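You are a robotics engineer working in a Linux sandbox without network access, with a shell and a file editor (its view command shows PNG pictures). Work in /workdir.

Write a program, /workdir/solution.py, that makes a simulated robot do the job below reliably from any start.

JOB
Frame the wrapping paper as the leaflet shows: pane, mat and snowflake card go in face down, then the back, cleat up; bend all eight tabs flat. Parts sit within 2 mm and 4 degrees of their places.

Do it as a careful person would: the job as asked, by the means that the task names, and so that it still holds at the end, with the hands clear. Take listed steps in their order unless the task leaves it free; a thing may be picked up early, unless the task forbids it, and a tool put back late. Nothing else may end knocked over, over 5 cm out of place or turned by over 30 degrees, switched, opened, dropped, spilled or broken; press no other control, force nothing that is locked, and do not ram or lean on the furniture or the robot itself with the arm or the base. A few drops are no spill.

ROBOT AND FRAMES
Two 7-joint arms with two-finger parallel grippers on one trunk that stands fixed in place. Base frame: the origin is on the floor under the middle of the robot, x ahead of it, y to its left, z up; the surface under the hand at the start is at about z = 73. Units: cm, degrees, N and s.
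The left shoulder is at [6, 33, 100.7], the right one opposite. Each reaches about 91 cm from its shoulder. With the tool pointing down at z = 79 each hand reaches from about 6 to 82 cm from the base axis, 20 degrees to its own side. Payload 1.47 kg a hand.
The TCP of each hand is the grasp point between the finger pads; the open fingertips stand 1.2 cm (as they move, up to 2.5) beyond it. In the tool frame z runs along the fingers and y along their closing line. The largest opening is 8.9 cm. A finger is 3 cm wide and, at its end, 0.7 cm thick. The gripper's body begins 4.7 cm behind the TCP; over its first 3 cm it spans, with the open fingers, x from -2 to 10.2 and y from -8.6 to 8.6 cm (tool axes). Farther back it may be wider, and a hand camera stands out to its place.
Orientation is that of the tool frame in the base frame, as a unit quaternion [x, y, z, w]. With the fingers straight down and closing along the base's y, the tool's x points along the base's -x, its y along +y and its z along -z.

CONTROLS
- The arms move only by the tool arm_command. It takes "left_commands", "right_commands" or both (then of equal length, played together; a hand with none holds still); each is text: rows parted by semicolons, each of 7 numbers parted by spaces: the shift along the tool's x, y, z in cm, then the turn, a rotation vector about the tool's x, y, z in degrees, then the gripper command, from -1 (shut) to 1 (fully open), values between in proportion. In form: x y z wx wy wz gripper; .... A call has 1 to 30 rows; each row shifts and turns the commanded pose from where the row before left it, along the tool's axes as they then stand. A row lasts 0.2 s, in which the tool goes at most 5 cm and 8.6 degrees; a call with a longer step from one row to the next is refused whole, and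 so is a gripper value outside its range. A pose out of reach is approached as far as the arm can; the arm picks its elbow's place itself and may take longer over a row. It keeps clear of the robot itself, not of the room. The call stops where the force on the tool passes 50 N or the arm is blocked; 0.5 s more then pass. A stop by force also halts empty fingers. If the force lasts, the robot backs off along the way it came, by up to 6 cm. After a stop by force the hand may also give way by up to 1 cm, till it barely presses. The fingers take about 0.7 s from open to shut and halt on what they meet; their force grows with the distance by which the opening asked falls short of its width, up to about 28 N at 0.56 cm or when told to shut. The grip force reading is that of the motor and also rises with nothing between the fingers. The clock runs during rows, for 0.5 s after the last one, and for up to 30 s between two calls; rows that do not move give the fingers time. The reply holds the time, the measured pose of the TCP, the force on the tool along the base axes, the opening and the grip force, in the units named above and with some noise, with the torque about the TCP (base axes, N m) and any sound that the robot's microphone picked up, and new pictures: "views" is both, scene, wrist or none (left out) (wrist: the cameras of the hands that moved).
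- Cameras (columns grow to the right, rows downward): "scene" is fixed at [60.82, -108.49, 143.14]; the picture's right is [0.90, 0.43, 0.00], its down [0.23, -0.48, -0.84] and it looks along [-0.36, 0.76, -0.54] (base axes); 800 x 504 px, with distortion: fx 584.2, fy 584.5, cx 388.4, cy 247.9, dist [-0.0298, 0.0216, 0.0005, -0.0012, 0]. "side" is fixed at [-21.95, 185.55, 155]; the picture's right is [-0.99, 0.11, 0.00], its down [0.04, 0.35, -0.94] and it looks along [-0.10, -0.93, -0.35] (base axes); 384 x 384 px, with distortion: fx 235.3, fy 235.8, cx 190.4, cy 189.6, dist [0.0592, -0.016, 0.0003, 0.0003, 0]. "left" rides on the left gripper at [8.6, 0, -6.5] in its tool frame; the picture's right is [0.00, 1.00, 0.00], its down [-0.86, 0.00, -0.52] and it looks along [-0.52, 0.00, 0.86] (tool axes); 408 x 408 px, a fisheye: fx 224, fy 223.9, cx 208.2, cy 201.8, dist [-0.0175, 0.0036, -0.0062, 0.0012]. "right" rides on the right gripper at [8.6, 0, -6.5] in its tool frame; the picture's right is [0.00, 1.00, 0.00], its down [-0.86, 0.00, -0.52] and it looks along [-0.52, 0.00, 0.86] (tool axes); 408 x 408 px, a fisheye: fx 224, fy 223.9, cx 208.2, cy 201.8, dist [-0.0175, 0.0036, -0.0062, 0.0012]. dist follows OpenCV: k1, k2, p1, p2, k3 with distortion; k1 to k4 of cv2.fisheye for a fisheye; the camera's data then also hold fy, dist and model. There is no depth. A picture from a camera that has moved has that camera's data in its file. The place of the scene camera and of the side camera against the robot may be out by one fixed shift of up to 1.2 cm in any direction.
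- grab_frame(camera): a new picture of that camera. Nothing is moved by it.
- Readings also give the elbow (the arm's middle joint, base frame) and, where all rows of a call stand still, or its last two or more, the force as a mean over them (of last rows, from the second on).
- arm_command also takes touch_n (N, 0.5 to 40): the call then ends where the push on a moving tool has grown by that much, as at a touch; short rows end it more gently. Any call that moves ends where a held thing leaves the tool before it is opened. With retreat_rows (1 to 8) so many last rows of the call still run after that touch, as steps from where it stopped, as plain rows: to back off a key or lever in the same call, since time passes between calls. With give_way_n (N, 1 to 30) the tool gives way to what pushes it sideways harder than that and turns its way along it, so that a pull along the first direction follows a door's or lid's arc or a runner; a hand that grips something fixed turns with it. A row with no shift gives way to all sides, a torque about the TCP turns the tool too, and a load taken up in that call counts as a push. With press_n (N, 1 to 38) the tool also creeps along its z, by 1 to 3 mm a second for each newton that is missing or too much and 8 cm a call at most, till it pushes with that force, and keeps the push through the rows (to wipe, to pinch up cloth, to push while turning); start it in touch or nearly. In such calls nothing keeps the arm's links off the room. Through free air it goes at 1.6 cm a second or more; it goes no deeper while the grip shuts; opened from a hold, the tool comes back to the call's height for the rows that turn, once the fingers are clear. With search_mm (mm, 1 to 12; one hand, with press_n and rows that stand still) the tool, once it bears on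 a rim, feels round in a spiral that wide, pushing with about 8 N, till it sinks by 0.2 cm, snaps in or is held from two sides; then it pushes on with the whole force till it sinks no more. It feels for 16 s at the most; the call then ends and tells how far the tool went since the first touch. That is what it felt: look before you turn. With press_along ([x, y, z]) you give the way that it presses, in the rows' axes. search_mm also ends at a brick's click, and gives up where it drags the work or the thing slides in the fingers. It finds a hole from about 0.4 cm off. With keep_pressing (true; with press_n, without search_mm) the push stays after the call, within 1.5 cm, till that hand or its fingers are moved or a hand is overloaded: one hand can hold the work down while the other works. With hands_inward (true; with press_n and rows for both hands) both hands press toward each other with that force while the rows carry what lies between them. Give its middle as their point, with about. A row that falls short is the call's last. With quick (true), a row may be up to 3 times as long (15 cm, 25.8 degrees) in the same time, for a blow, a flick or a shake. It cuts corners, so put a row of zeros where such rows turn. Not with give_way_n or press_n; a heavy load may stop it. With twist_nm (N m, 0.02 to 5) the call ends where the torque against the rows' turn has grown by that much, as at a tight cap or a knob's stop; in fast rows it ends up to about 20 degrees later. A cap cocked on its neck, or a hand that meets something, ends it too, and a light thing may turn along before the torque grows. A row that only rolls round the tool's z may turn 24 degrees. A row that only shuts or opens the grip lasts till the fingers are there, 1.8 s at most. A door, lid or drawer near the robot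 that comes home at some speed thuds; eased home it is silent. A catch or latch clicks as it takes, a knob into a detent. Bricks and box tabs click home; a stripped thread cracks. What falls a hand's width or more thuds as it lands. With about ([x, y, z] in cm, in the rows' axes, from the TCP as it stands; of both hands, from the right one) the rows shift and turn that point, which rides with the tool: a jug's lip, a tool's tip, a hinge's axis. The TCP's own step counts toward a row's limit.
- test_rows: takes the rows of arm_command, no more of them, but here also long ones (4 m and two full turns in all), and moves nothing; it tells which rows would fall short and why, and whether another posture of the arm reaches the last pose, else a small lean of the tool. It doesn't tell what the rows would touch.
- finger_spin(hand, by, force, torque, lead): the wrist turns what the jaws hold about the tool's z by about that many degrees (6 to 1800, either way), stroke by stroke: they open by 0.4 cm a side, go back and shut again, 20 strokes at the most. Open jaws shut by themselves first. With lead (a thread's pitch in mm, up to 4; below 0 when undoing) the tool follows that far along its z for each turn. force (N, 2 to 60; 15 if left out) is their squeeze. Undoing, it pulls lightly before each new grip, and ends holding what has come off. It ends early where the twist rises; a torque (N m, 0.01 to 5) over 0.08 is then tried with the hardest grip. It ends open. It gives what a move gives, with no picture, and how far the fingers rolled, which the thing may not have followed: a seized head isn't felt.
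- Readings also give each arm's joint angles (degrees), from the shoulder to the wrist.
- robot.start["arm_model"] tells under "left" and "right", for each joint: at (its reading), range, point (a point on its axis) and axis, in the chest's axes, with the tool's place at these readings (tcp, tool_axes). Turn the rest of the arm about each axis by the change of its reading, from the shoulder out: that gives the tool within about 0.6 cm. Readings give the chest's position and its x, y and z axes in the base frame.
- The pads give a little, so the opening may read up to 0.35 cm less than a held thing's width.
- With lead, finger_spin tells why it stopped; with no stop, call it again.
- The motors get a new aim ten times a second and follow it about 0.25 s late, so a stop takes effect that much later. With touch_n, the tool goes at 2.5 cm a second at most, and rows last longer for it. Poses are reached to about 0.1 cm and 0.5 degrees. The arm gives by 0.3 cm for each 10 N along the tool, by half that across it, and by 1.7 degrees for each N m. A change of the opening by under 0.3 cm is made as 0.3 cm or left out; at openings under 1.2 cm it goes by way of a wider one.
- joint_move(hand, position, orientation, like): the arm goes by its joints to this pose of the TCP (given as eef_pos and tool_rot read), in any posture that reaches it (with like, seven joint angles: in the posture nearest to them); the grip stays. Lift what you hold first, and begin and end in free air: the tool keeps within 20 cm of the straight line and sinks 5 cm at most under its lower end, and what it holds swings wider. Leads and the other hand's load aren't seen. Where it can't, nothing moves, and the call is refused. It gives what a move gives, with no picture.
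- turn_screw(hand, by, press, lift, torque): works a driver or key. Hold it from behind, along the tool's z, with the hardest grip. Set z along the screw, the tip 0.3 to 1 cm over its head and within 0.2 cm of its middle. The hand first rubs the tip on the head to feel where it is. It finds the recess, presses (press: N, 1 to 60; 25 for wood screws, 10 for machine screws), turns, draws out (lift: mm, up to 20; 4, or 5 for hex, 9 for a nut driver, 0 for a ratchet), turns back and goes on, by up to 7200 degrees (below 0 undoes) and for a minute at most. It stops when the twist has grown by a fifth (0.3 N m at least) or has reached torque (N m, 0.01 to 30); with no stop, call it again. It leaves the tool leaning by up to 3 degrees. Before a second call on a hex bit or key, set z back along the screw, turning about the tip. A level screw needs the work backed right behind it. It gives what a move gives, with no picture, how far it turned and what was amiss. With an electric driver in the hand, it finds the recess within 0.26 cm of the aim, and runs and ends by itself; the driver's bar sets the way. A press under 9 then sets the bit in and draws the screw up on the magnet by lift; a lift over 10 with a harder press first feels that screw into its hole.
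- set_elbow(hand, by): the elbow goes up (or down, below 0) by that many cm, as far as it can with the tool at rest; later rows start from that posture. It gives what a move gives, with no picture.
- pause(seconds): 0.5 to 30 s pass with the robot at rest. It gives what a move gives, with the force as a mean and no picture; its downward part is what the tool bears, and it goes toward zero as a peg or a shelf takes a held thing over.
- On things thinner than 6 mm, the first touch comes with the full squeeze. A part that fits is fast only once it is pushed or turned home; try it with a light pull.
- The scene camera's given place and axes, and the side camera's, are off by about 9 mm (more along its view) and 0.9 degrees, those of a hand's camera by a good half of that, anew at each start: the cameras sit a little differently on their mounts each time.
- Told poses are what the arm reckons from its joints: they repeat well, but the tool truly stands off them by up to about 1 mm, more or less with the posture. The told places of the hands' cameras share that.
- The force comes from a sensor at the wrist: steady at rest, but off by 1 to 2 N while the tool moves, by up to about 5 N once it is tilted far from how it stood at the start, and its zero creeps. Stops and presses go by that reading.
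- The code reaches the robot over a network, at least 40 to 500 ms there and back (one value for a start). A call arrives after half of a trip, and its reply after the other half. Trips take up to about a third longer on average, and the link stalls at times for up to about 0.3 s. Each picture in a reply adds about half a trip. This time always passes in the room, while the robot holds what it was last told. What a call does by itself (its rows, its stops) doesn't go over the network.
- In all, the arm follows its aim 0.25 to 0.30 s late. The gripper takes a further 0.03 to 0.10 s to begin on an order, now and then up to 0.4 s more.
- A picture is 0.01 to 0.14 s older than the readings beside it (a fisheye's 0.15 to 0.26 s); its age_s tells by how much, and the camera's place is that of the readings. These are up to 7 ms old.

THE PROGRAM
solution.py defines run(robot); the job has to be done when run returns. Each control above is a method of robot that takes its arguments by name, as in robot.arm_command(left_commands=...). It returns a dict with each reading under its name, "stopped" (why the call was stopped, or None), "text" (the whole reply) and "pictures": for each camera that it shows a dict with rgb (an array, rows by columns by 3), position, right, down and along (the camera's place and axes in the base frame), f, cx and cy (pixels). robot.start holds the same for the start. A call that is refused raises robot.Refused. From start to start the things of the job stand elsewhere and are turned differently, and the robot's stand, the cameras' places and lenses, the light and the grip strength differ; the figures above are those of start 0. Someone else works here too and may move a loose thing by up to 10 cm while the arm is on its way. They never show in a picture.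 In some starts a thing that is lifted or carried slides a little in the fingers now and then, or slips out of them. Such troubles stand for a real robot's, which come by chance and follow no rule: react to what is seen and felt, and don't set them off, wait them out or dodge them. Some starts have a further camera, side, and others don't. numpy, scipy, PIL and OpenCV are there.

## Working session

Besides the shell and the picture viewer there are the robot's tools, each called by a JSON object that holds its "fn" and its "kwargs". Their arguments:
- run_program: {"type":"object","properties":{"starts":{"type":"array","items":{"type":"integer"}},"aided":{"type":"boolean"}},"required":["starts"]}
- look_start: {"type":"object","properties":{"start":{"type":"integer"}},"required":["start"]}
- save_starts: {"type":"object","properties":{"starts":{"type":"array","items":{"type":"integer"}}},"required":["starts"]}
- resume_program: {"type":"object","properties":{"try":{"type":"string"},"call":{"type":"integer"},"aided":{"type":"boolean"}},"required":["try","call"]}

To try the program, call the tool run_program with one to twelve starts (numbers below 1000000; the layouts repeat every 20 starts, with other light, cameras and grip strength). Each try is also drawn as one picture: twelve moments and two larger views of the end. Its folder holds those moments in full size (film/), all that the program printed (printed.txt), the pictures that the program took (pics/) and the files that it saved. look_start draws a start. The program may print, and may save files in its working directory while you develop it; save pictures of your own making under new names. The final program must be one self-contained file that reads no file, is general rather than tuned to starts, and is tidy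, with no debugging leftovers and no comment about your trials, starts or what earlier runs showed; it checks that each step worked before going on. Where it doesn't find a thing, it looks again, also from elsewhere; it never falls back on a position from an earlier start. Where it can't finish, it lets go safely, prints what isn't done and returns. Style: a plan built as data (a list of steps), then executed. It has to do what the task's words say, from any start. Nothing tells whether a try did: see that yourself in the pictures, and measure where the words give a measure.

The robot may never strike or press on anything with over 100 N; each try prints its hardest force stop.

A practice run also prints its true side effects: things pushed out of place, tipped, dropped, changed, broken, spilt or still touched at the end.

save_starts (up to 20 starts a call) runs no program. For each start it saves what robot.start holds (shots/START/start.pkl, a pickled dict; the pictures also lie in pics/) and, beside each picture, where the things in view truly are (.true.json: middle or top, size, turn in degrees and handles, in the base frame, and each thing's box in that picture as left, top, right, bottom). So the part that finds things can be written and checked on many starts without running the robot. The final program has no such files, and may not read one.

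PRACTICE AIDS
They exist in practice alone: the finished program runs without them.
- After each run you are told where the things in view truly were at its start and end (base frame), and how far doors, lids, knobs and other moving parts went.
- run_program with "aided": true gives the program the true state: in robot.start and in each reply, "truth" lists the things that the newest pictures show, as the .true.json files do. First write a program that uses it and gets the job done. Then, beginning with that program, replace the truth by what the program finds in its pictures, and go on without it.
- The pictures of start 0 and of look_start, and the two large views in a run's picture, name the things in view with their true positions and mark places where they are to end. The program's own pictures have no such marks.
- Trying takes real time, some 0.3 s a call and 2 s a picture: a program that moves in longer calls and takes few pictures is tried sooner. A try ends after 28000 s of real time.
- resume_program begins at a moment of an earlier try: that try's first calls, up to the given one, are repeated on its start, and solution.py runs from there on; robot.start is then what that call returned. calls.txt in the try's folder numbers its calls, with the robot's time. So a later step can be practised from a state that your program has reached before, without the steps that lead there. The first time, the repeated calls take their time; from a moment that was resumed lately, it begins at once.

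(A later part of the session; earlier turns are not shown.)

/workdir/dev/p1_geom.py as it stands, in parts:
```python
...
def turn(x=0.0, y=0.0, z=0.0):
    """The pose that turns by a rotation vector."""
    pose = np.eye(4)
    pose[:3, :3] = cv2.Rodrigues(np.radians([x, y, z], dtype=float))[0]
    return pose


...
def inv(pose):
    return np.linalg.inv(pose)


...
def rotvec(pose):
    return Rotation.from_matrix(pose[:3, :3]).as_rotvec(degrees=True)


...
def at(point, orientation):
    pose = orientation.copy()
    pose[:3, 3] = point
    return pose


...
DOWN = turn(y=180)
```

{"fn": "run_program", "kwargs": {"starts": [6,3,11,9,15], "aided": true}}

```text
start 6: the program crashed; ended at 29 s after 16 calls; force stops 0; side effects: none; picture: runs/011_start6/film.png
truly, at the start (base frame, cm): clear pane middle [35.3, 25.0, 81.5], turned -90.0 degrees; green window mat middle [50.3, 25.0, 81.5], turned -90.0 degrees; snowflake paper card middle [52.3, -21.0, 81.5], turned -90.0 degrees; cleated frame back middle [34.4, -25.4, 74.7], turned -161.0 degrees; upper right white frame tab middle [46.0, -5.4, 76.7], turned to 95.0 degrees (shut 0.0, open 100.0); lower right white frame tab middle [38.8, -5.4, 76.7], turned to 95.0 degrees (shut 0.0, open 100.0); white picture frame middle [42.4, 2.0, 75.0], turned -90.0 degrees; picture leaflet middle [67.5, 2.0, 87.2], turned -90.0 degrees; picture project board middle [50.4, 2.0, 75.1], turned -90.0 degrees; folded green t-shirt middle [53.3, 51.6, 74.4], turned -90.0 degrees; shirt gift box middle [50.2, 51.5, 74.7], turned -90.0 degrees; peppermint box middle [28.0, 53.0, 74.4], turned -180.0 degrees
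truly, at the end (base frame, cm): clear pane middle [38.4, 27.1, 81.5], turned -93.0 degrees; green window mat middle [53.4, 26.4, 81.5], turned -93.0 degrees; snowflake paper card middle [53.1, -19.7, 81.5], turned -93.0 degrees; cleated frame back middle [34.9, -23.3, 74.7], turned -163.0 degrees; peppermint box middle [28.0, 53.0, 74.4], turned -180.0 degrees; shirt gift box middle [50.2, 51.5, 74.7], turned -90.0 degrees; lower right white frame tab middle [40.2, -3.5, 76.7], turned to 95.0 degrees (shut 0.0, open 100.0); far left white frame tab middle [51.7, 7.0, 76.7], turned to 95.0 degrees (shut 0.0, open 100.0); folded green t-shirt middle [53.3, 51.6, 74.4], turned -90.0 degrees; upper right white frame tab middle [47.4, -3.8, 76.7], turned to 95.0 degrees (shut 0.0, open 100.0); white picture frame middle [44.2, 3.7, 75.0], turned -93.0 degrees; near right white frame tab middle [36.6, 0.5, 76.7], turned to 95.0 degrees (shut 0.0, open 100.0); picture project board middle [52.2, 3.4, 75.1], turned -93.0 degrees; far right white frame tab middle [51.4, -0.2, 76.7], turned to 95.0 degrees (shut 0.0, open 100.0)
truly, parts that move: upper right white frame tab turns from 0 (shut) to 100 (open) degrees: 95 at the start, 95 to 95 on the way, 95 at the end; lower right white frame tab turns from 0 (shut) to 100 (open) degrees: 95 at the start, 95 to 95 on the way, 95 at the end; lower left white frame tab turns from 0 (shut) to 100 (open) degrees: 95 at the start, 95 to 95 on the way, 95 at the end; far right white frame tab turns from 0 (shut) to 100 (open) degrees: 95 at the start, 95 to 95 on the way, 95 at the end; near right white frame tab turns from 0 (shut) to 100 (open) degrees: 95 at the start, 95 to 95 on the way, 95 at the end; far left white frame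 tab turns from 0 (shut) to 100 (open) degrees: 95 at the start, 95 to 95 on the way, 95 at the end
calib left [-2, 14, 21] out of reach
Traceback (most recent call last):
  File "solution.py", line 196, in run
    try: job(robot)
         ~~~^^^^^^^
  File "solution.py", line 214, in job
    a.go(home(a))
    ~~~~^^^^^^^^^
  File "solution.py", line 139, in go
    raise Failed(f"the {self.side} arm did not arrive: {stopped}")
<run_path>.Failed: the left arm did not arrive: out of reach

start 3: the program crashed; ended at 26 s after 16 calls; force stops 0; side effects: none; picture: runs/011_start3/film.png
truly, at the start (base frame, cm): clear pane middle [40.3, 15.0, 81.5], turned -90.0 degrees; green window mat middle [55.3, 15.0, 81.5], turned -90.0 degrees; snowflake paper card middle [57.3, -31.0, 81.5], turned -90.0 degrees; cleated frame back middle [44.6, -29.3, 74.7], turned -152.0 degrees; upper right white frame tab middle [51.0, -15.4, 76.7], turned to 95.0 degrees (shut 0.0, open 100.0); lower right white frame tab middle [43.8, -15.4, 76.7], turned to 95.0 degrees (shut 0.0, open 100.0); picture leaflet middle [72.5, -8.0, 87.2], turned -90.0 degrees; lower left white frame tab middle [43.8, -0.6, 76.7], turned to 95.0 degrees (shut 0.0, open 100.0); near right white frame tab middle [40.0, -11.6, 76.7], turned to 95.0 degrees (shut 0.0, open 100.0); near left white frame tab middle [40.0, -4.4, 76.7], turned to 95.0 degrees (shut 0.0, open 100.0); white picture frame middle [47.4, -8.0, 75.0], turned -90.0 degrees; picture project board middle [55.4, -8.0, 75.1], turned -90.0 degrees; upper left white frame tab middle [51.0, -0.6, 76.7], turned to 95.0 degrees (shut 0.0, open 100.0)
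truly, at the end (base frame, cm): clear pane middle [43.3, 17.1, 81.5], turned -93.0 degrees; green window mat middle [58.3, 16.3, 81.5], turned -93.0 degrees; snowflake paper card middle [58.0, -29.7, 81.5], turned -93.0 degrees; cleated frame back middle [45.3, -27.4, 74.7], turned -155.0 degrees; peppermint box middle [33.0, 43.0, 74.4], turned -180.0 degrees; lower right white frame tab middle [45.1, -13.6, 76.7], turned to 95.0 degrees (shut 0.0, open 100.0); shirt gift box middle [55.2, 41.5, 74.7], turned -90.0 degrees; upper right white frame tab middle [52.3, -13.9, 76.7], turned to 95.0 degrees (shut 0.0, open 100.0); folded green t-shirt middle [58.3, 41.6, 74.4], turned -90.0 degrees; far right white frame tab middle [56.3, -10.2, 76.7], turned to 95.0 degrees (shut 0.0, open 100.0); white picture frame middle [49.1, -6.3, 75.0], turned -93.0 degrees; lower left white frame tab middle [45.8, 1.3, 76.7], turned to 95.0 degrees (shut 0.0, open 100.0); upper left white frame tab middle [53.0, 0.9, 76.7], turned to 95.0 degrees (shut 0.0, open 100.0); far left white frame tab middle [56.6, -3.0, 76.7], turned to 95.0 degrees (shut 0.0, open 100.0)
truly, parts that move: upper right white frame tab turns from 0 (shut) to 100 (open) degrees: 95 at the start, 95 to 95 on the way, 95 at the end; lower right white frame tab turns from 0 (shut) to 100 (open) degrees: 95 at the start, 95 to 95 on the way, 95 at the end; lower left white frame tab turns from 0 (shut) to 100 (open) degrees: 95 at the start, 95 to 95 on the way, 95 at the end; near right white frame tab turns from 0 (shut) to 100 (open) degrees: 95 at the start, 95 to 95 on the way, 95 at the end; near left white frame tab turns from 0 (shut) to 100 (open) degrees: 95 at the start, 95 to 95 on the way,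 95 at the end; upper left white frame tab turns from 0 (shut) to 100 (open) degrees: 95 at the start, 95 to 95 on the way, 95 at the end; far left white frame tab turns from 0 (shut) to 100 (open) degrees: 95 at the start, 95 to 95 on the way, 95 at the end; far right white frame tab turns from 0 (shut) to 100 (open) degrees: 95 at the start, 95 to 95 on the way, 95 at the end
calib left [-2, 14, 21] out of reach
Traceback (most recent call last):
  File "solution.py", line 196, in run
    try: job(robot)
         ~~~^^^^^^^
  File "solution.py", line 214, in job
    a.go(home(a))
    ~~~~^^^^^^^^^
  File "solution.py", line 139, in go
    raise Failed(f"the {self.side} arm did not arrive: {stopped}")
<run_path>.Failed: the left arm did not arrive: out of reach

start 11: the program crashed; ended at 97 s after 57 calls; force stops 0; side effects: wf mat is still touched; picture: runs/011_start11/film.png
truly, at the start (base frame, cm): clear pane middle [55.3, 30.0, 81.5], turned -90.0 degrees; green window mat middle [70.3, 30.0, 81.5], turned -90.0 degrees; snowflake paper card middle [72.3, -16.0, 81.5], turned -90.0 degrees; cleated frame back middle [59.7, -23.8, 74.7], turned 163.0 degrees; peppermint box middle [48.0, 58.0, 74.4], turned -180.0 degrees; white picture frame middle [62.4, 7.0, 75.0], turned -90.0 degrees; picture project board middle [70.4, 7.0, 75.1], turned -90.0 degrees; shirt gift box middle [70.2, 56.5, 74.7], turned -90.0 degrees
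truly, at the end (base frame, cm): clear pane middle [62.5, 7.0, 75.0], turned -90.0 degrees; green window mat middle [71.0, 30.1, 88.2], turned -90.0 degrees; snowflake paper card middle [72.3, -16.0, 81.5], turned -90.0 degrees; cleated frame back middle [59.7, -23.8, 74.7], turned 163.0 degrees; upper left white frame tab middle [66.1, 14.5, 76.7], turned to 95.0 degrees (shut 0.0, open 100.0); far left white frame tab middle [69.9, 10.7, 76.7], turned to 95.0 degrees (shut 0.0, open 100.0); lower left white frame tab middle [58.9, 14.5, 76.7], turned to 95.0 degrees (shut 0.0, open 100.0); picture leaflet middle [87.5, 7.0, 87.2], turned -90.0 degrees; picture project board middle [70.4, 7.0, 75.1], turned -90.0 degrees; near left white frame tab middle [55.0, 10.7, 76.7], turned to 95.0 degrees (shut 0.0, open 100.0); white picture frame middle [62.5, 7.1, 75.0], turned -90.0 degrees; far right white frame tab middle [69.9, 3.5, 76.7], turned to 95.0 degrees (shut 0.0, open 100.0); folded green t-shirt middle [73.3, 56.6, 74.4], turned -90.0 degrees; shirt gift box middle [70.2, 56.5, 74.7], turned -90.0 degrees; upper right white frame tab middle [66.0, -0.4, 76.7], turned to 95.0 degrees (shut 0.0, open 100.0); near right white frame tab middle [55.0, 3.5, 76.7], turned to 95.0 degrees (shut 0.0, open 100.0)
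truly, parts that move: far right white frame tab turns from 0 (shut) to 100 (open) degrees: 95 at the start, 95 to 95 on the way, 95 at the end; near right white frame tab turns from 0 (shut) to 100 (open) degrees: 95 at the start, 95 to 95 on the way, 95 at the end; upper right white frame tab turns from 0 (shut) to 100 (open) degrees: 95 at the start, 95 to 95 on the way, 95 at the end; lower right white frame tab turns from 0 (shut) to 100 (open) degrees: 95 at the start, 95 to 95 on the way, 95 at the end; far left white frame tab turns from 0 (shut) to 100 (open) degrees: 95 at the start, 95 to 95 on the way, 95 at the end; upper left white frame tab turns from 0 (shut) to 100 (open) degrees: 95 at the start, 95 to 95 on the way, 95 at the end; lower left white frame tab turns from 0 (shut) to 100 (open) degrees: 95 at the start, 95 to 95 on the way, 95 at the end; near left white frame tab turns from 0 (shut) to 100 (open) degrees: 95 at the start, 95 to 95 on the way, 95 at the end
clear pane 0.24 [58.3, 7.1, 82.4] 22
clear pane [62.5, 7.0, 75.0] 0 [62.5, 7.1, 75.0]
Traceback (most recent call last):
  File "solution.py", line 196, in run
    try: job(robot)
         ~~~^^^^^^^
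  File "solution.py", line 229, in job
    a.go(lifted, mid, hover)
    ~~~~^^^^^^^^^^^^^^^^^^^^
  File "solution.py", line 139, in go
    raise Failed(f"the {self.side} arm did not arrive: {stopped}")
<run_path>.Failed: the left arm did not arrive: out of reach

start 9: the program crashed; ended at 133 s after 79 calls; force stops 0; side effects: wf paper is still touched; picture: runs/011_start9/film.png
truly, at the start (base frame, cm): clear pane middle [50.3, 35.0, 81.5], turned -90.0 degrees; green window mat middle [65.3, 35.0, 81.5], turned -90.0 degrees; snowflake paper card middle [67.3, -11.0, 81.5], turned -90.0 degrees; cleated frame back middle [54.9, -12.6, 74.7], turned -83.0 degrees; white picture frame middle [57.4, 12.0, 75.0], turned -90.0 degrees; picture project board middle [65.4, 12.0, 75.1], turned -90.0 degrees
truly, at the end (base frame, cm): clear pane middle [57.6, 12.1, 75.0], turned -90.0 degrees; green window mat middle [57.6, 12.1, 75.3], turned -90.0 degrees; snowflake paper card middle [67.7, -11.1, 87.6], turned -90.0 degrees; cleated frame back middle [54.9, -12.6, 74.7], turned -83.0 degrees; upper right white frame tab middle [61.1, 4.6, 76.7], turned to 95.0 degrees (shut 0.0, open 100.0); far right white frame tab middle [64.9, 8.5, 76.7], turned to 95.0 degrees (shut 0.0, open 100.0); lower right white frame tab middle [53.9, 4.6, 76.7], turned to 95.0 degrees (shut 0.0, open 100.0); picture leaflet middle [82.5, 12.0, 87.2], turned -90.0 degrees; picture project board middle [65.4, 12.0, 75.1], turned -90.0 degrees; white picture frame middle [57.5, 12.1, 75.0], turned -90.0 degrees; near right white frame tab middle [50.1, 8.5, 76.7], turned to 95.0 degrees (shut 0.0, open 100.0); far left white frame tab middle [64.9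, 15.7, 76.7], turned to 95.0 degrees (shut 0.0, open 100.0); near left white frame tab middle [50.1, 15.7, 76.7], turned to 95.0 degrees (shut 0.0, open 100.0); lower left white frame tab middle [53.9, 19.5, 76.7], turned to 95.0 degrees (shut 0.0, open 100.0); upper left white frame tab middle [61.1, 19.5, 76.7], turned to 95.0 degrees (shut 0.0, open 100.0)
truly, parts that move: lower left white frame tab turns from 0 (shut) to 100 (open) degrees: 95 at the start, 95 to 95 on the way, 95 at the end; lower right white frame tab turns from 0 (shut) to 100 (open) degrees: 95 at the start, 95 to 95 on the way, 95 at the end; upper right white frame tab turns from 0 (shut) to 100 (open) degrees: 95 at the start, 95 to 95 on the way, 95 at the end; far left white frame tab turns from 0 (shut) to 100 (open) degrees: 95 at the start, 95 to 95 on the way, 95 at the end; upper left white frame tab turns from 0 (shut) to 100 (open) degrees: 95 at the start, 95 to 95 on the way, 95 at the end; near left white frame tab turns from 0 (shut) to 100 (open) degrees: 95 at the start, 95 to 95 on the way, 95 at the end; far right white frame tab turns from 0 (shut) to 100 (open) degrees: 95 at the start, 95 to 95 on the way, 95 at the end; near right white frame tab turns from 0 (shut) to 100 (open) degrees: 95 at the start, 95 to 95 on the way, 95 at the end
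clear pane 0.23 [53.1, 12.0, 82.4] 22
clear pane [57.5, 12.1, 75.0] 0 [57.5, 12.0, 75.0]
green window mat 0.29 [53.3, 12.3, 82.5] 22
green window mat [57.6, 12.1, 75.3] 0 [57.5, 12.1, 75.0]
Traceback (most recent call last):
  File "solution.py", line 196, in run
    try: job(robot)
         ~~~^^^^^^^
  File "solution.py", line 229, in job
    a.go(lifted, mid, hover)
    ~~~~^^^^^^^^^^^^^^^^^^^^
  File "solution.py", line 139, in go
    raise Failed(f"the {self.side} arm did not arrive: {stopped}")
<run_path>.Failed: the right arm did not arrive: out of reach

start 15: the program crashed; ended at 26 s after 17 calls; force stops 0; side effects: none; picture: runs/011_start15/film.png
truly, at the start (base frame, cm): clear pane middle [50.3, 15.0, 81.5], turned -90.0 degrees; green window mat middle [65.3, 15.0, 81.5], turned -90.0 degrees; snowflake paper card middle [67.3, -31.0, 81.5], turned -90.0 degrees; cleated frame back middle [53.6, -27.7, 74.7], turned -96.0 degrees; white picture frame middle [57.4, -8.0, 75.0], turned -90.0 degrees; peppermint box middle [43.0, 43.0, 74.4], turned -180.0 degrees; picture project board middle [65.4, -8.0, 75.1], turned -90.0 degrees; shirt gift box middle [65.2, 41.5, 74.7], turned -90.0 degrees
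truly, at the end (base frame, cm): clear pane middle [53.4, 17.6, 81.5], turned -93.0 degrees; green window mat middle [68.4, 16.3, 81.5], turned -93.0 degrees; snowflake paper card middle [68.1, -29.7, 81.5], turned -93.0 degrees; cleated frame back middle [54.5, -25.8, 74.7], turned -99.0 degrees; peppermint box middle [43.0, 43.0, 74.4], turned -180.0 degrees; lower right white frame tab middle [55.2, -13.6, 76.7], turned to 95.0 degrees (shut 0.0, open 100.0); upper right white frame tab middle [62.4, -13.9, 76.7], turned to 95.0 degrees (shut 0.0, open 100.0); shirt gift box middle [65.2, 41.5, 74.7], turned -90.0 degrees; near left white frame tab middle [51.9, -2.4, 76.7], turned to 95.0 degrees (shut 0.0, open 100.0); folded green t-shirt middle [68.3, 41.6, 74.4], turned -90.0 degrees
truly, parts that move: upper right white frame tab turns from 0 (shut) to 100 (open) degrees: 95 at the start, 95 to 95 on the way, 95 at the end; lower right white frame tab turns from 0 (shut) to 100 (open) degrees: 95 at the start, 95 to 95 on the way, 95 at the end; far right white frame tab turns from 0 (shut) to 100 (open) degrees: 95 at the start, 95 to 95 on the way, 95 at the end; near left white frame tab turns from 0 (shut) to 100 (open) degrees: 95 at the start, 95 to 95 on the way, 95 at the end
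calib left [-2, 14, 21] out of reach
Traceback (most recent call last):
  File "solution.py", line 196, in run
    try: job(robot)
         ~~~^^^^^^^
  File "solution.py", line 214, in job
    a.go(home(a))
    ~~~~^^^^^^^^^
  File "solution.py", line 139, in go
    raise Failed(f"the {self.side} arm did not arrive: {stopped}")
<run_path>.Failed: the left arm did not arrive: out of reach
```

```bash
cd /workdir; cat runs/011_start6/moves.txt | cut -c1-260; tail -3 runs/011_start11/moves.txt | cut -c1-300;  tail -2 runs/011_start9/moves.txt | cut -c1-300; tail -3 runs/011_start15/moves.txt | cut -c1-300; python3 - <<'E'
import pickle
for s in (6,3,15):
  for d in pickle.load(open(f'runs/011_start{s}/shots.pkl','rb')):
    print(s,d['n'],[(t['centre'],t['yaw']) for t in d['truth'] if 'picture frame' in t['name']],end='; ')
  print()
E
ls runs/011_start6/film
```

```text
1 t1.0 arm_c l [47.21, 24.92, 104.06] F[-0.1, 0.0, 0.1] w8.89 q[87, -30, -61, 115, -26, 80, -146]  
2 t3.4 joint l [36.01, 21.99, 108.0] F[0.2, 0.1, -0.1] w8.89 q[21, -30, -1, 126, 0, 83, -129]  
3 t5.7 joint r [36.0, -21.97, 108.0] F[0.3, -0.2, 0.1] w8.89 q[21, -31, -1, 127, 0, 83, -129]  
4 PIC 0 left survey
5 PIC 1 right survey
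6 t9.4 arm_c l [35.97, 30.01, 106.02] F[0.0, 0.0, 0.3] w8.89 q[5, -34, 0, 132, 0, 82, -84]  
7 t12.1 arm_c r [36.01, -30.05, 105.99] F[0.3, -0.4, 0.6] w8.89 q[5, -34, 0, 132, 0, 82, -84]  
8 t15.2 arm_c l [43.65, 7.83, 94.35] F[0.2, -0.3, 0.0] w8.89 q[24, -3, 11, 125, -4, 55, -117]  
9 PIC 2 left calib
10 t18.6 arm_c l [44.41, 9.65, 93.6] F[0.0, 0.1, 0.0] w8.89 q[18, -6, 7, 131, 19, 50, -76]  
11 PIC 3 left calib
12 t22.2 arm_c l [37.21, 9.16, 87.89] F[0.5, 0.0, 0.2] w8.89 q[1, -23, 51, 166, 32, -1, 2]  
13 PIC 4 left calib
14 t25.5 arm_c l [39.8, 16.11, 86.79] F[-10.3, -7.2, 19.7] w8.89 q[82, -54, -88, 162, -25, 16, -62]  
15 PIC 5 left calib
16 t28.5 arm_c l [36.94, 31.29, 105.0] F[-0.1, 0.1, -0.2] w8.89 q[61, -48, -40, 131, -26, 88, -59]  
55 t95.2 arm_c l [71.29, 29.89, 89.11] F[-0.1, -0.3, 0.4] w0.29 q[-1, 50, 8, 54, -6, 83, -84]  
56 t96.4 arm_c l [71.88, 29.98, 94.08] F[-0.4, -0.1, -0.1] w0.29 q[0, 54, 8, 38, -6, 94, -85]  
57 t97.4 arm_c l [71.99, 29.92, 95.8] F[0.1, -0.2, -0.7] w0.29 q[1, 63, 7, 20, -6, 104, -86]  left hand out of reach, approached as far as the arm can: row 1 (row 1: the arm is stretched; short by 2.3 cm and 0.0 degrees)
78 t132.4 arm_c r [68.55, -11.16, 93.9] F[0.0, -0.6, -0.6] w0.29 q[4, 63, 51, 32, -40, 101, -60]  
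79 t133.3 arm_c r [68.65, -11.22, 94.99] F[0.2, 0.7, -0.6] w0.29 q[10, 66, 47, 20, -39, 105, -63]  right hand out of reach, approached as far as the arm can: row 1 (row 1: the arm is stretched; short by 0.9 cm and 0.0 degrees)
15 t22.7 arm_c l [54.81, 6.25, 86.91] F[-10.7, -4.9, 8.8] w8.88 q[-57, 69, 77, 126, -51, 21, -35]  
16 PIC 5 left calib
17 t26.2 arm_c l [37.24, 30.96, 105.07] F[0.1, 0.0, 0.0] w8.88 q[-102, 58, 134, 129, -36, 97, -47]  
6 4 [([42.4, 2.0, 75.0], -90.0)]; 6 5 [([42.4, 2.0, 75.0], -90.0)]; 6 9 [([42.4, 2.0, 75.0], -90.0)]; 6 11 [([42.4, 2.0, 75.0], -90.0)]; 6 13 [([42.4, 2.0, 75.0], -90.0)]; 6 15 [([44.1, 3.7, 75.0], -93.0)]; 
3 4 [([47.4, -8.0, 75.0], -90.0)]; 3 5 [([47.4, -8.0, 75.0], -90.0)]; 3 9 [([47.4, -8.0, 75.0], -90.0)]; 3 11 [([47.4, -8.0, 75.0], -90.0)]; 3 13 [([47.4, -8.0, 75.0], -90.0)]; 3 15 [([48.9, -6.5, 75.0], -92.0)]; 
15 5 [([57.4, -8.0, 75.0], -90.0)]; 15 6 [([57.4, -8.0, 75.0], -90.0)]; 15 10 [([57.4, -8.0, 75.0], -90.0)]; 15 12 [([57.4, -8.0, 75.0], -90.0)]; 15 14 [([57.4, -8.0, 75.0], -90.0)]; 15 16 [([59.2, -6.3, 75.0], -93.0)]; 
00_0s.png
01_0s.png
02_6s.png
03_6s.png
04_12s.png
05_12s.png
06_19s.png
07_19s.png
08_26s.png
09_26s.png
10_29s.png
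11_29s.png
```

```bash
cd /workdir/dev
cat > kin.py <<'E'
import numpy as np, pickle, cv2
from scipy.spatial.transform import Rotation as Rot
M = pickle.load(open('/workdir/shots/0/start.pkl','rb'))['arm_model']
M = {s:{k:np.array(v) for k,v in m.items()} for s,m in M.items()}
def fk(s,q):
    m=M[s]; T=np.eye(4); T[2,3]=100.7; P=[];A=[]
    for i in range(7):
        a=m['axis'][i]/np.linalg.norm(m['axis'][i]); p=m['point'][i]
        P.append(T[:3,:3]@p+T[:3,3]); A.append(T[:3,:3]@a)
        R=cv2.Rodrigues(a*np.radians(q[i]-m['at'][i]))[0]; D=np.eye(4); D[:3,:3]=R; D[:3,3]=p-R@p; T=T@D
    E=np.eye(4); E[:3,:3]=m['tool_axes'].T; E[:3,3]=m['tcp']
    return T@E,np.array(P),np.array(A)
def step(s,q,G,like=None,n=6,W=None):
    q=np.array(q,float); lo,hi=M[s]['range'].T
    for _ in range(n):
        T,P,A=fk(s,q)
        e=np.r_[(G[:3,3]-T[:3,3])/30,Rot.from_matrix(G[:3,:3]@T[:3,:3].T).as_rotvec()]
        if like is None and np.abs(e).max()<1e-4: break
        J=np.vstack([np.cross(A,T[:3,3]-P).T/30,A.T])
        Ji=J.T@np.linalg.inv(J@J.T+1e-4*np.eye(6)); d=Ji@e
        if like is not None: d+=(np.eye(7)-Ji@J)@np.radians(np.array(like)-q)*.5
        d*=min(1,.3/max(np.abs(d).max(),1e-9)); q=np.clip(q+np.degrees(d),lo,hi)
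    return q
if __name__=='__main__':
    import re
    from p1_geom import *
    def tool(side,pitch): return turn(y=-(90-pitch))@turn(z=90 if side=='left' else -90)@DOWN
    def path(s,q,G):
        T=fk(s,q)[0]; w=rotvec(inv(T)@G)
        for t in np.linspace(0,1,40)[1:]: q=step(s,q,at(T[:3,3]+t*(G[:3,3]-T[:3,3]),T@turn(*w*t)))
        print(np.round(q,1)); return q
    q=[27.0, 28.7, -19.4, 82.0, 10.4, 78.4, -83.6]
    q=path('left',q,at([49.88,-3,96.87],tool('left',80))); print([53.4, 13.3, -13.0, 102.7, -4.0, 56.7, -47.0])
    q=path('left',q,at([45,-3,84.66],tool('left',22))); print([80.9, 20.2, -21.9, 133.1, -104.1, 50.4, 63.2])
    q=[131.5, -44.3, -70.6, 136.5, -87.1, 72.1, 11.9]
    q=path('right',q,at([50.6,-33.7,92],turn(z=-112)@DOWN)); print([100.3, -66.5, -75.8, 120.9, -62.3, 89.4, -24.0])
    q=path('right',q,at([50.6,-33.7,77],turn(z=-112)@DOWN)); print([103.2, -73.5, -95.3, 127.1, -79.4, 76.2, -19.9])
    q=path('right',q,at([52.55,-2.95,82],turn(z=-90)@DOWN)); print([153.6, -71.3, -95.6, 101.6, -72.5, 81.0, -16.7])
E
python3 kin.py
```

```text
[ 53.3  13.4 -12.8 102.6  -4.3  56.9 -46.9]
[53.4, 13.3, -13.0, 102.7, -4.0, 56.7, -47.0]
[  77.8   19.9  -18.6  132.9 -104.    51.5   62.5]
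[80.9, 20.2, -21.9, 133.1, -104.1, 50.4, 63.2]
[100.4 -66.3 -75.9 121.  -62.6  89.1 -23.8]
[100.3, -66.5, -75.8, 120.9, -62.3, 89.4, -24.0]
[103.1 -73.5 -95.2 127.1 -79.7  76.1 -19.8]
[103.2, -73.5, -95.3, 127.1, -79.4, 76.2, -19.9]
[153.4 -72.8 -94.3 101.7 -73.9  82.5 -16.6]
[153.6, -71.3, -95.6, 101.6, -72.5, 81.0, -16.7]
```

```bash
cd /workdir; ls; ls dev; cat dev/p1_geom.py dev/p3_arm.py
```

```text
dev
pics
runs
shots
show_truth.py
solution.py
start0
v
e1.py
e2.py
e3.py
e4.py
e5.py
e6.py
fit0.py
kin.py
lib0.py
mont.py
p1_geom.py
p3_arm.py
spy.py
"""Frame the wrapping paper: pane, mat and card face down, then the back, then the eight tabs.

Units are cm, degrees and N. A pose is a 4 x 4 matrix in the base frame.
The picture frame's own axes: origin in the middle of its rim, x away from the robot, z up.
A part's own axes are parallel to those once it lies in the frame, with the origin in its middle.
"""
from dataclasses import dataclass

import cv2
import numpy as np
from scipy.ndimage import gaussian_filter1d
from scipy.optimize import least_squares
from scipy.spatial.transform import Rotation


class Failed(Exception):
    """A step did not do what it should."""


# ---------------------------------------------------------------- poses

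def shift(x=0.0, y=0.0, z=0.0):
    pose = np.eye(4)
    pose[:3, 3] = x, y, z
    return pose


def turn(x=0.0, y=0.0, z=0.0):
    """The pose that turns by a rotation vector."""
    pose = np.eye(4)
    pose[:3, :3] = cv2.Rodrigues(np.radians([x, y, z], dtype=float))[0]
    return pose


def nudge(six):
    return shift(*six[:3]) @ turn(*six[3:])


def inv(pose):
    return np.linalg.inv(pose)


def apply(pose, points):
    return np.asarray(points, float) @ pose[:3, :3].T + pose[:3, 3]


def rotvec(pose):
    return Rotation.from_matrix(pose[:3, :3]).as_rotvec(degrees=True)


def heading(pose):
    """How far a pose is turned about the vertical, told by its y axis."""
    return np.degrees(np.arctan2(-pose[0, 1], pose[1, 1]))


def at(point, orientation):
    pose = orientation.copy()
    pose[:3, 3] = point
    return pose


def apart(a, b):
    """Distance and angle between two poses."""
    return np.linalg.norm(a[:3, 3] - b[:3, 3]), np.linalg.norm(rotvec(inv(a) @ b))


DOWN = turn(y=180)


# ---------------------------------------------------------------- arms

class Arm:
    """One arm. Rows are steps from the commanded pose, so that pose is tracked here as `aim`."""

    def __init__(self, robot, side):
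        self.robot, self.side = robot, side
        self.out = 1 if side == "left" else -1
        self.mount = np.zeros(6)
        self.reading = robot.start
        self.aim = self.pose
        self.grip = float(np.clip(2 * self.opening / FULL_OPENING - 1, -1, 1))
        self.errors = []

    @property
    def pose(self):
        pose = shift(*self.reading[self.side + "_eef_pos"])
        pose[:3, :3] = Rotation.from_quat(self.reading[self.side + "_tool_rot"]).as_matrix()
        return pose

    @property
    def opening(self):
        return self.reading[self.side + "_gripper_width"]

    @property
    def force(self):
        return np.array(self.reading[self.side + "_force"])

    def upright(self, swing=90.0, lean=0.0):
        """Fingers down, the camera swung from the robot's side inward, the fingers leaning toward it."""
        return turn(z=self.out * swing) @ turn(y=lean) @ DOWN

    def send(self, rows, **options):
        text = "; ".join(" ".join(f"{v:.4f}" for v in (*row, self.grip)) for row in rows)
        self.reading = self.robot.arm_command(**{self.side + "_commands": text}, **options)
        return self.reading["stopped"]

    def rows_through(self, poses, step, swing):
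        rows, start = [], self.aim
        for goal in poses:
            way, spin = goal[:3, 3] - start[:3, 3], rotvec(inv(start) @ goal)
            n = int(max(1, np.ceil(np.linalg.norm(way) / step), np.ceil(np.linalg.norm(spin) / swing)))
            for i in range(n):
                rows.append((*((start @ turn(*spin * i / n))[:3, :3].T @ way / n), *spin / n))
            start = goal
        return rows

    def move(self, *poses, step=4.0, swing=7.0, **options):
        """Go through the poses in straight lines. Returns why the arm stopped early, or None."""
        rows = self.rows_through(poses, step, swing)
        stopped = None
        for i in range(0, len(rows), 30):
            stopped = self.send(rows[i:i + 30], **options)
            if stopped:
                break
        distance, angle = apart(self.pose, poses[-1])
        if stopped or distance > 0.7 or angle > 3:
            self.resync()
            return stopped or "out of reach"
        self.aim = poses[-1]
        return None

    def resync(self):
        self.aim, self.errors = self.pose, []

    def go(self, *poses, **options):
        """A move through free air, which has to arrive."""
        stopped = self.move(*poses, **options)
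        if stopped:
            raise Failed(f"the {self.side} arm did not arrive: {stopped}")
        self.errors = self.errors[-5:] + [self.pose[:3, 3] - self.aim[:3, 3]]
        drift = np.mean(self.errors, axis=0) * len(self.errors) / (len(self.errors) + 0.5)
        self.aim = shift(*drift) @ self.aim
        self.errors = [error - drift for error in self.errors]

    def fingers(self, opening):
        self.grip = float(np.clip(2 * opening / FULL_OPENING - 1, -1, 1))
        self.send([(0,) * 6] * 3)

    def reposture(self, pose, like):
        """Go by the joints, so that the arm arrives with its elbow up and room in every joint."""
        self.reading = self.robot.joint_move(
            hand=self.side, position=pose[:3, 3].tolist(),
            orientation=Rotation.from_matrix(pose[:3, :3]).as_quat().tolist(), like=list(like))
        self.resync()

    def rise(self, height):
        if self.aim[2, 3] < height - 0.5:
            self.go(shift(z=height - self.aim[2, 3]) @ self.aim)

    def camera_at(self, point, orientation):
        """The tool's pose that puts the hand's camera at a point."""
        return at(point, orientation) @ shift(*-CAMERA)
```

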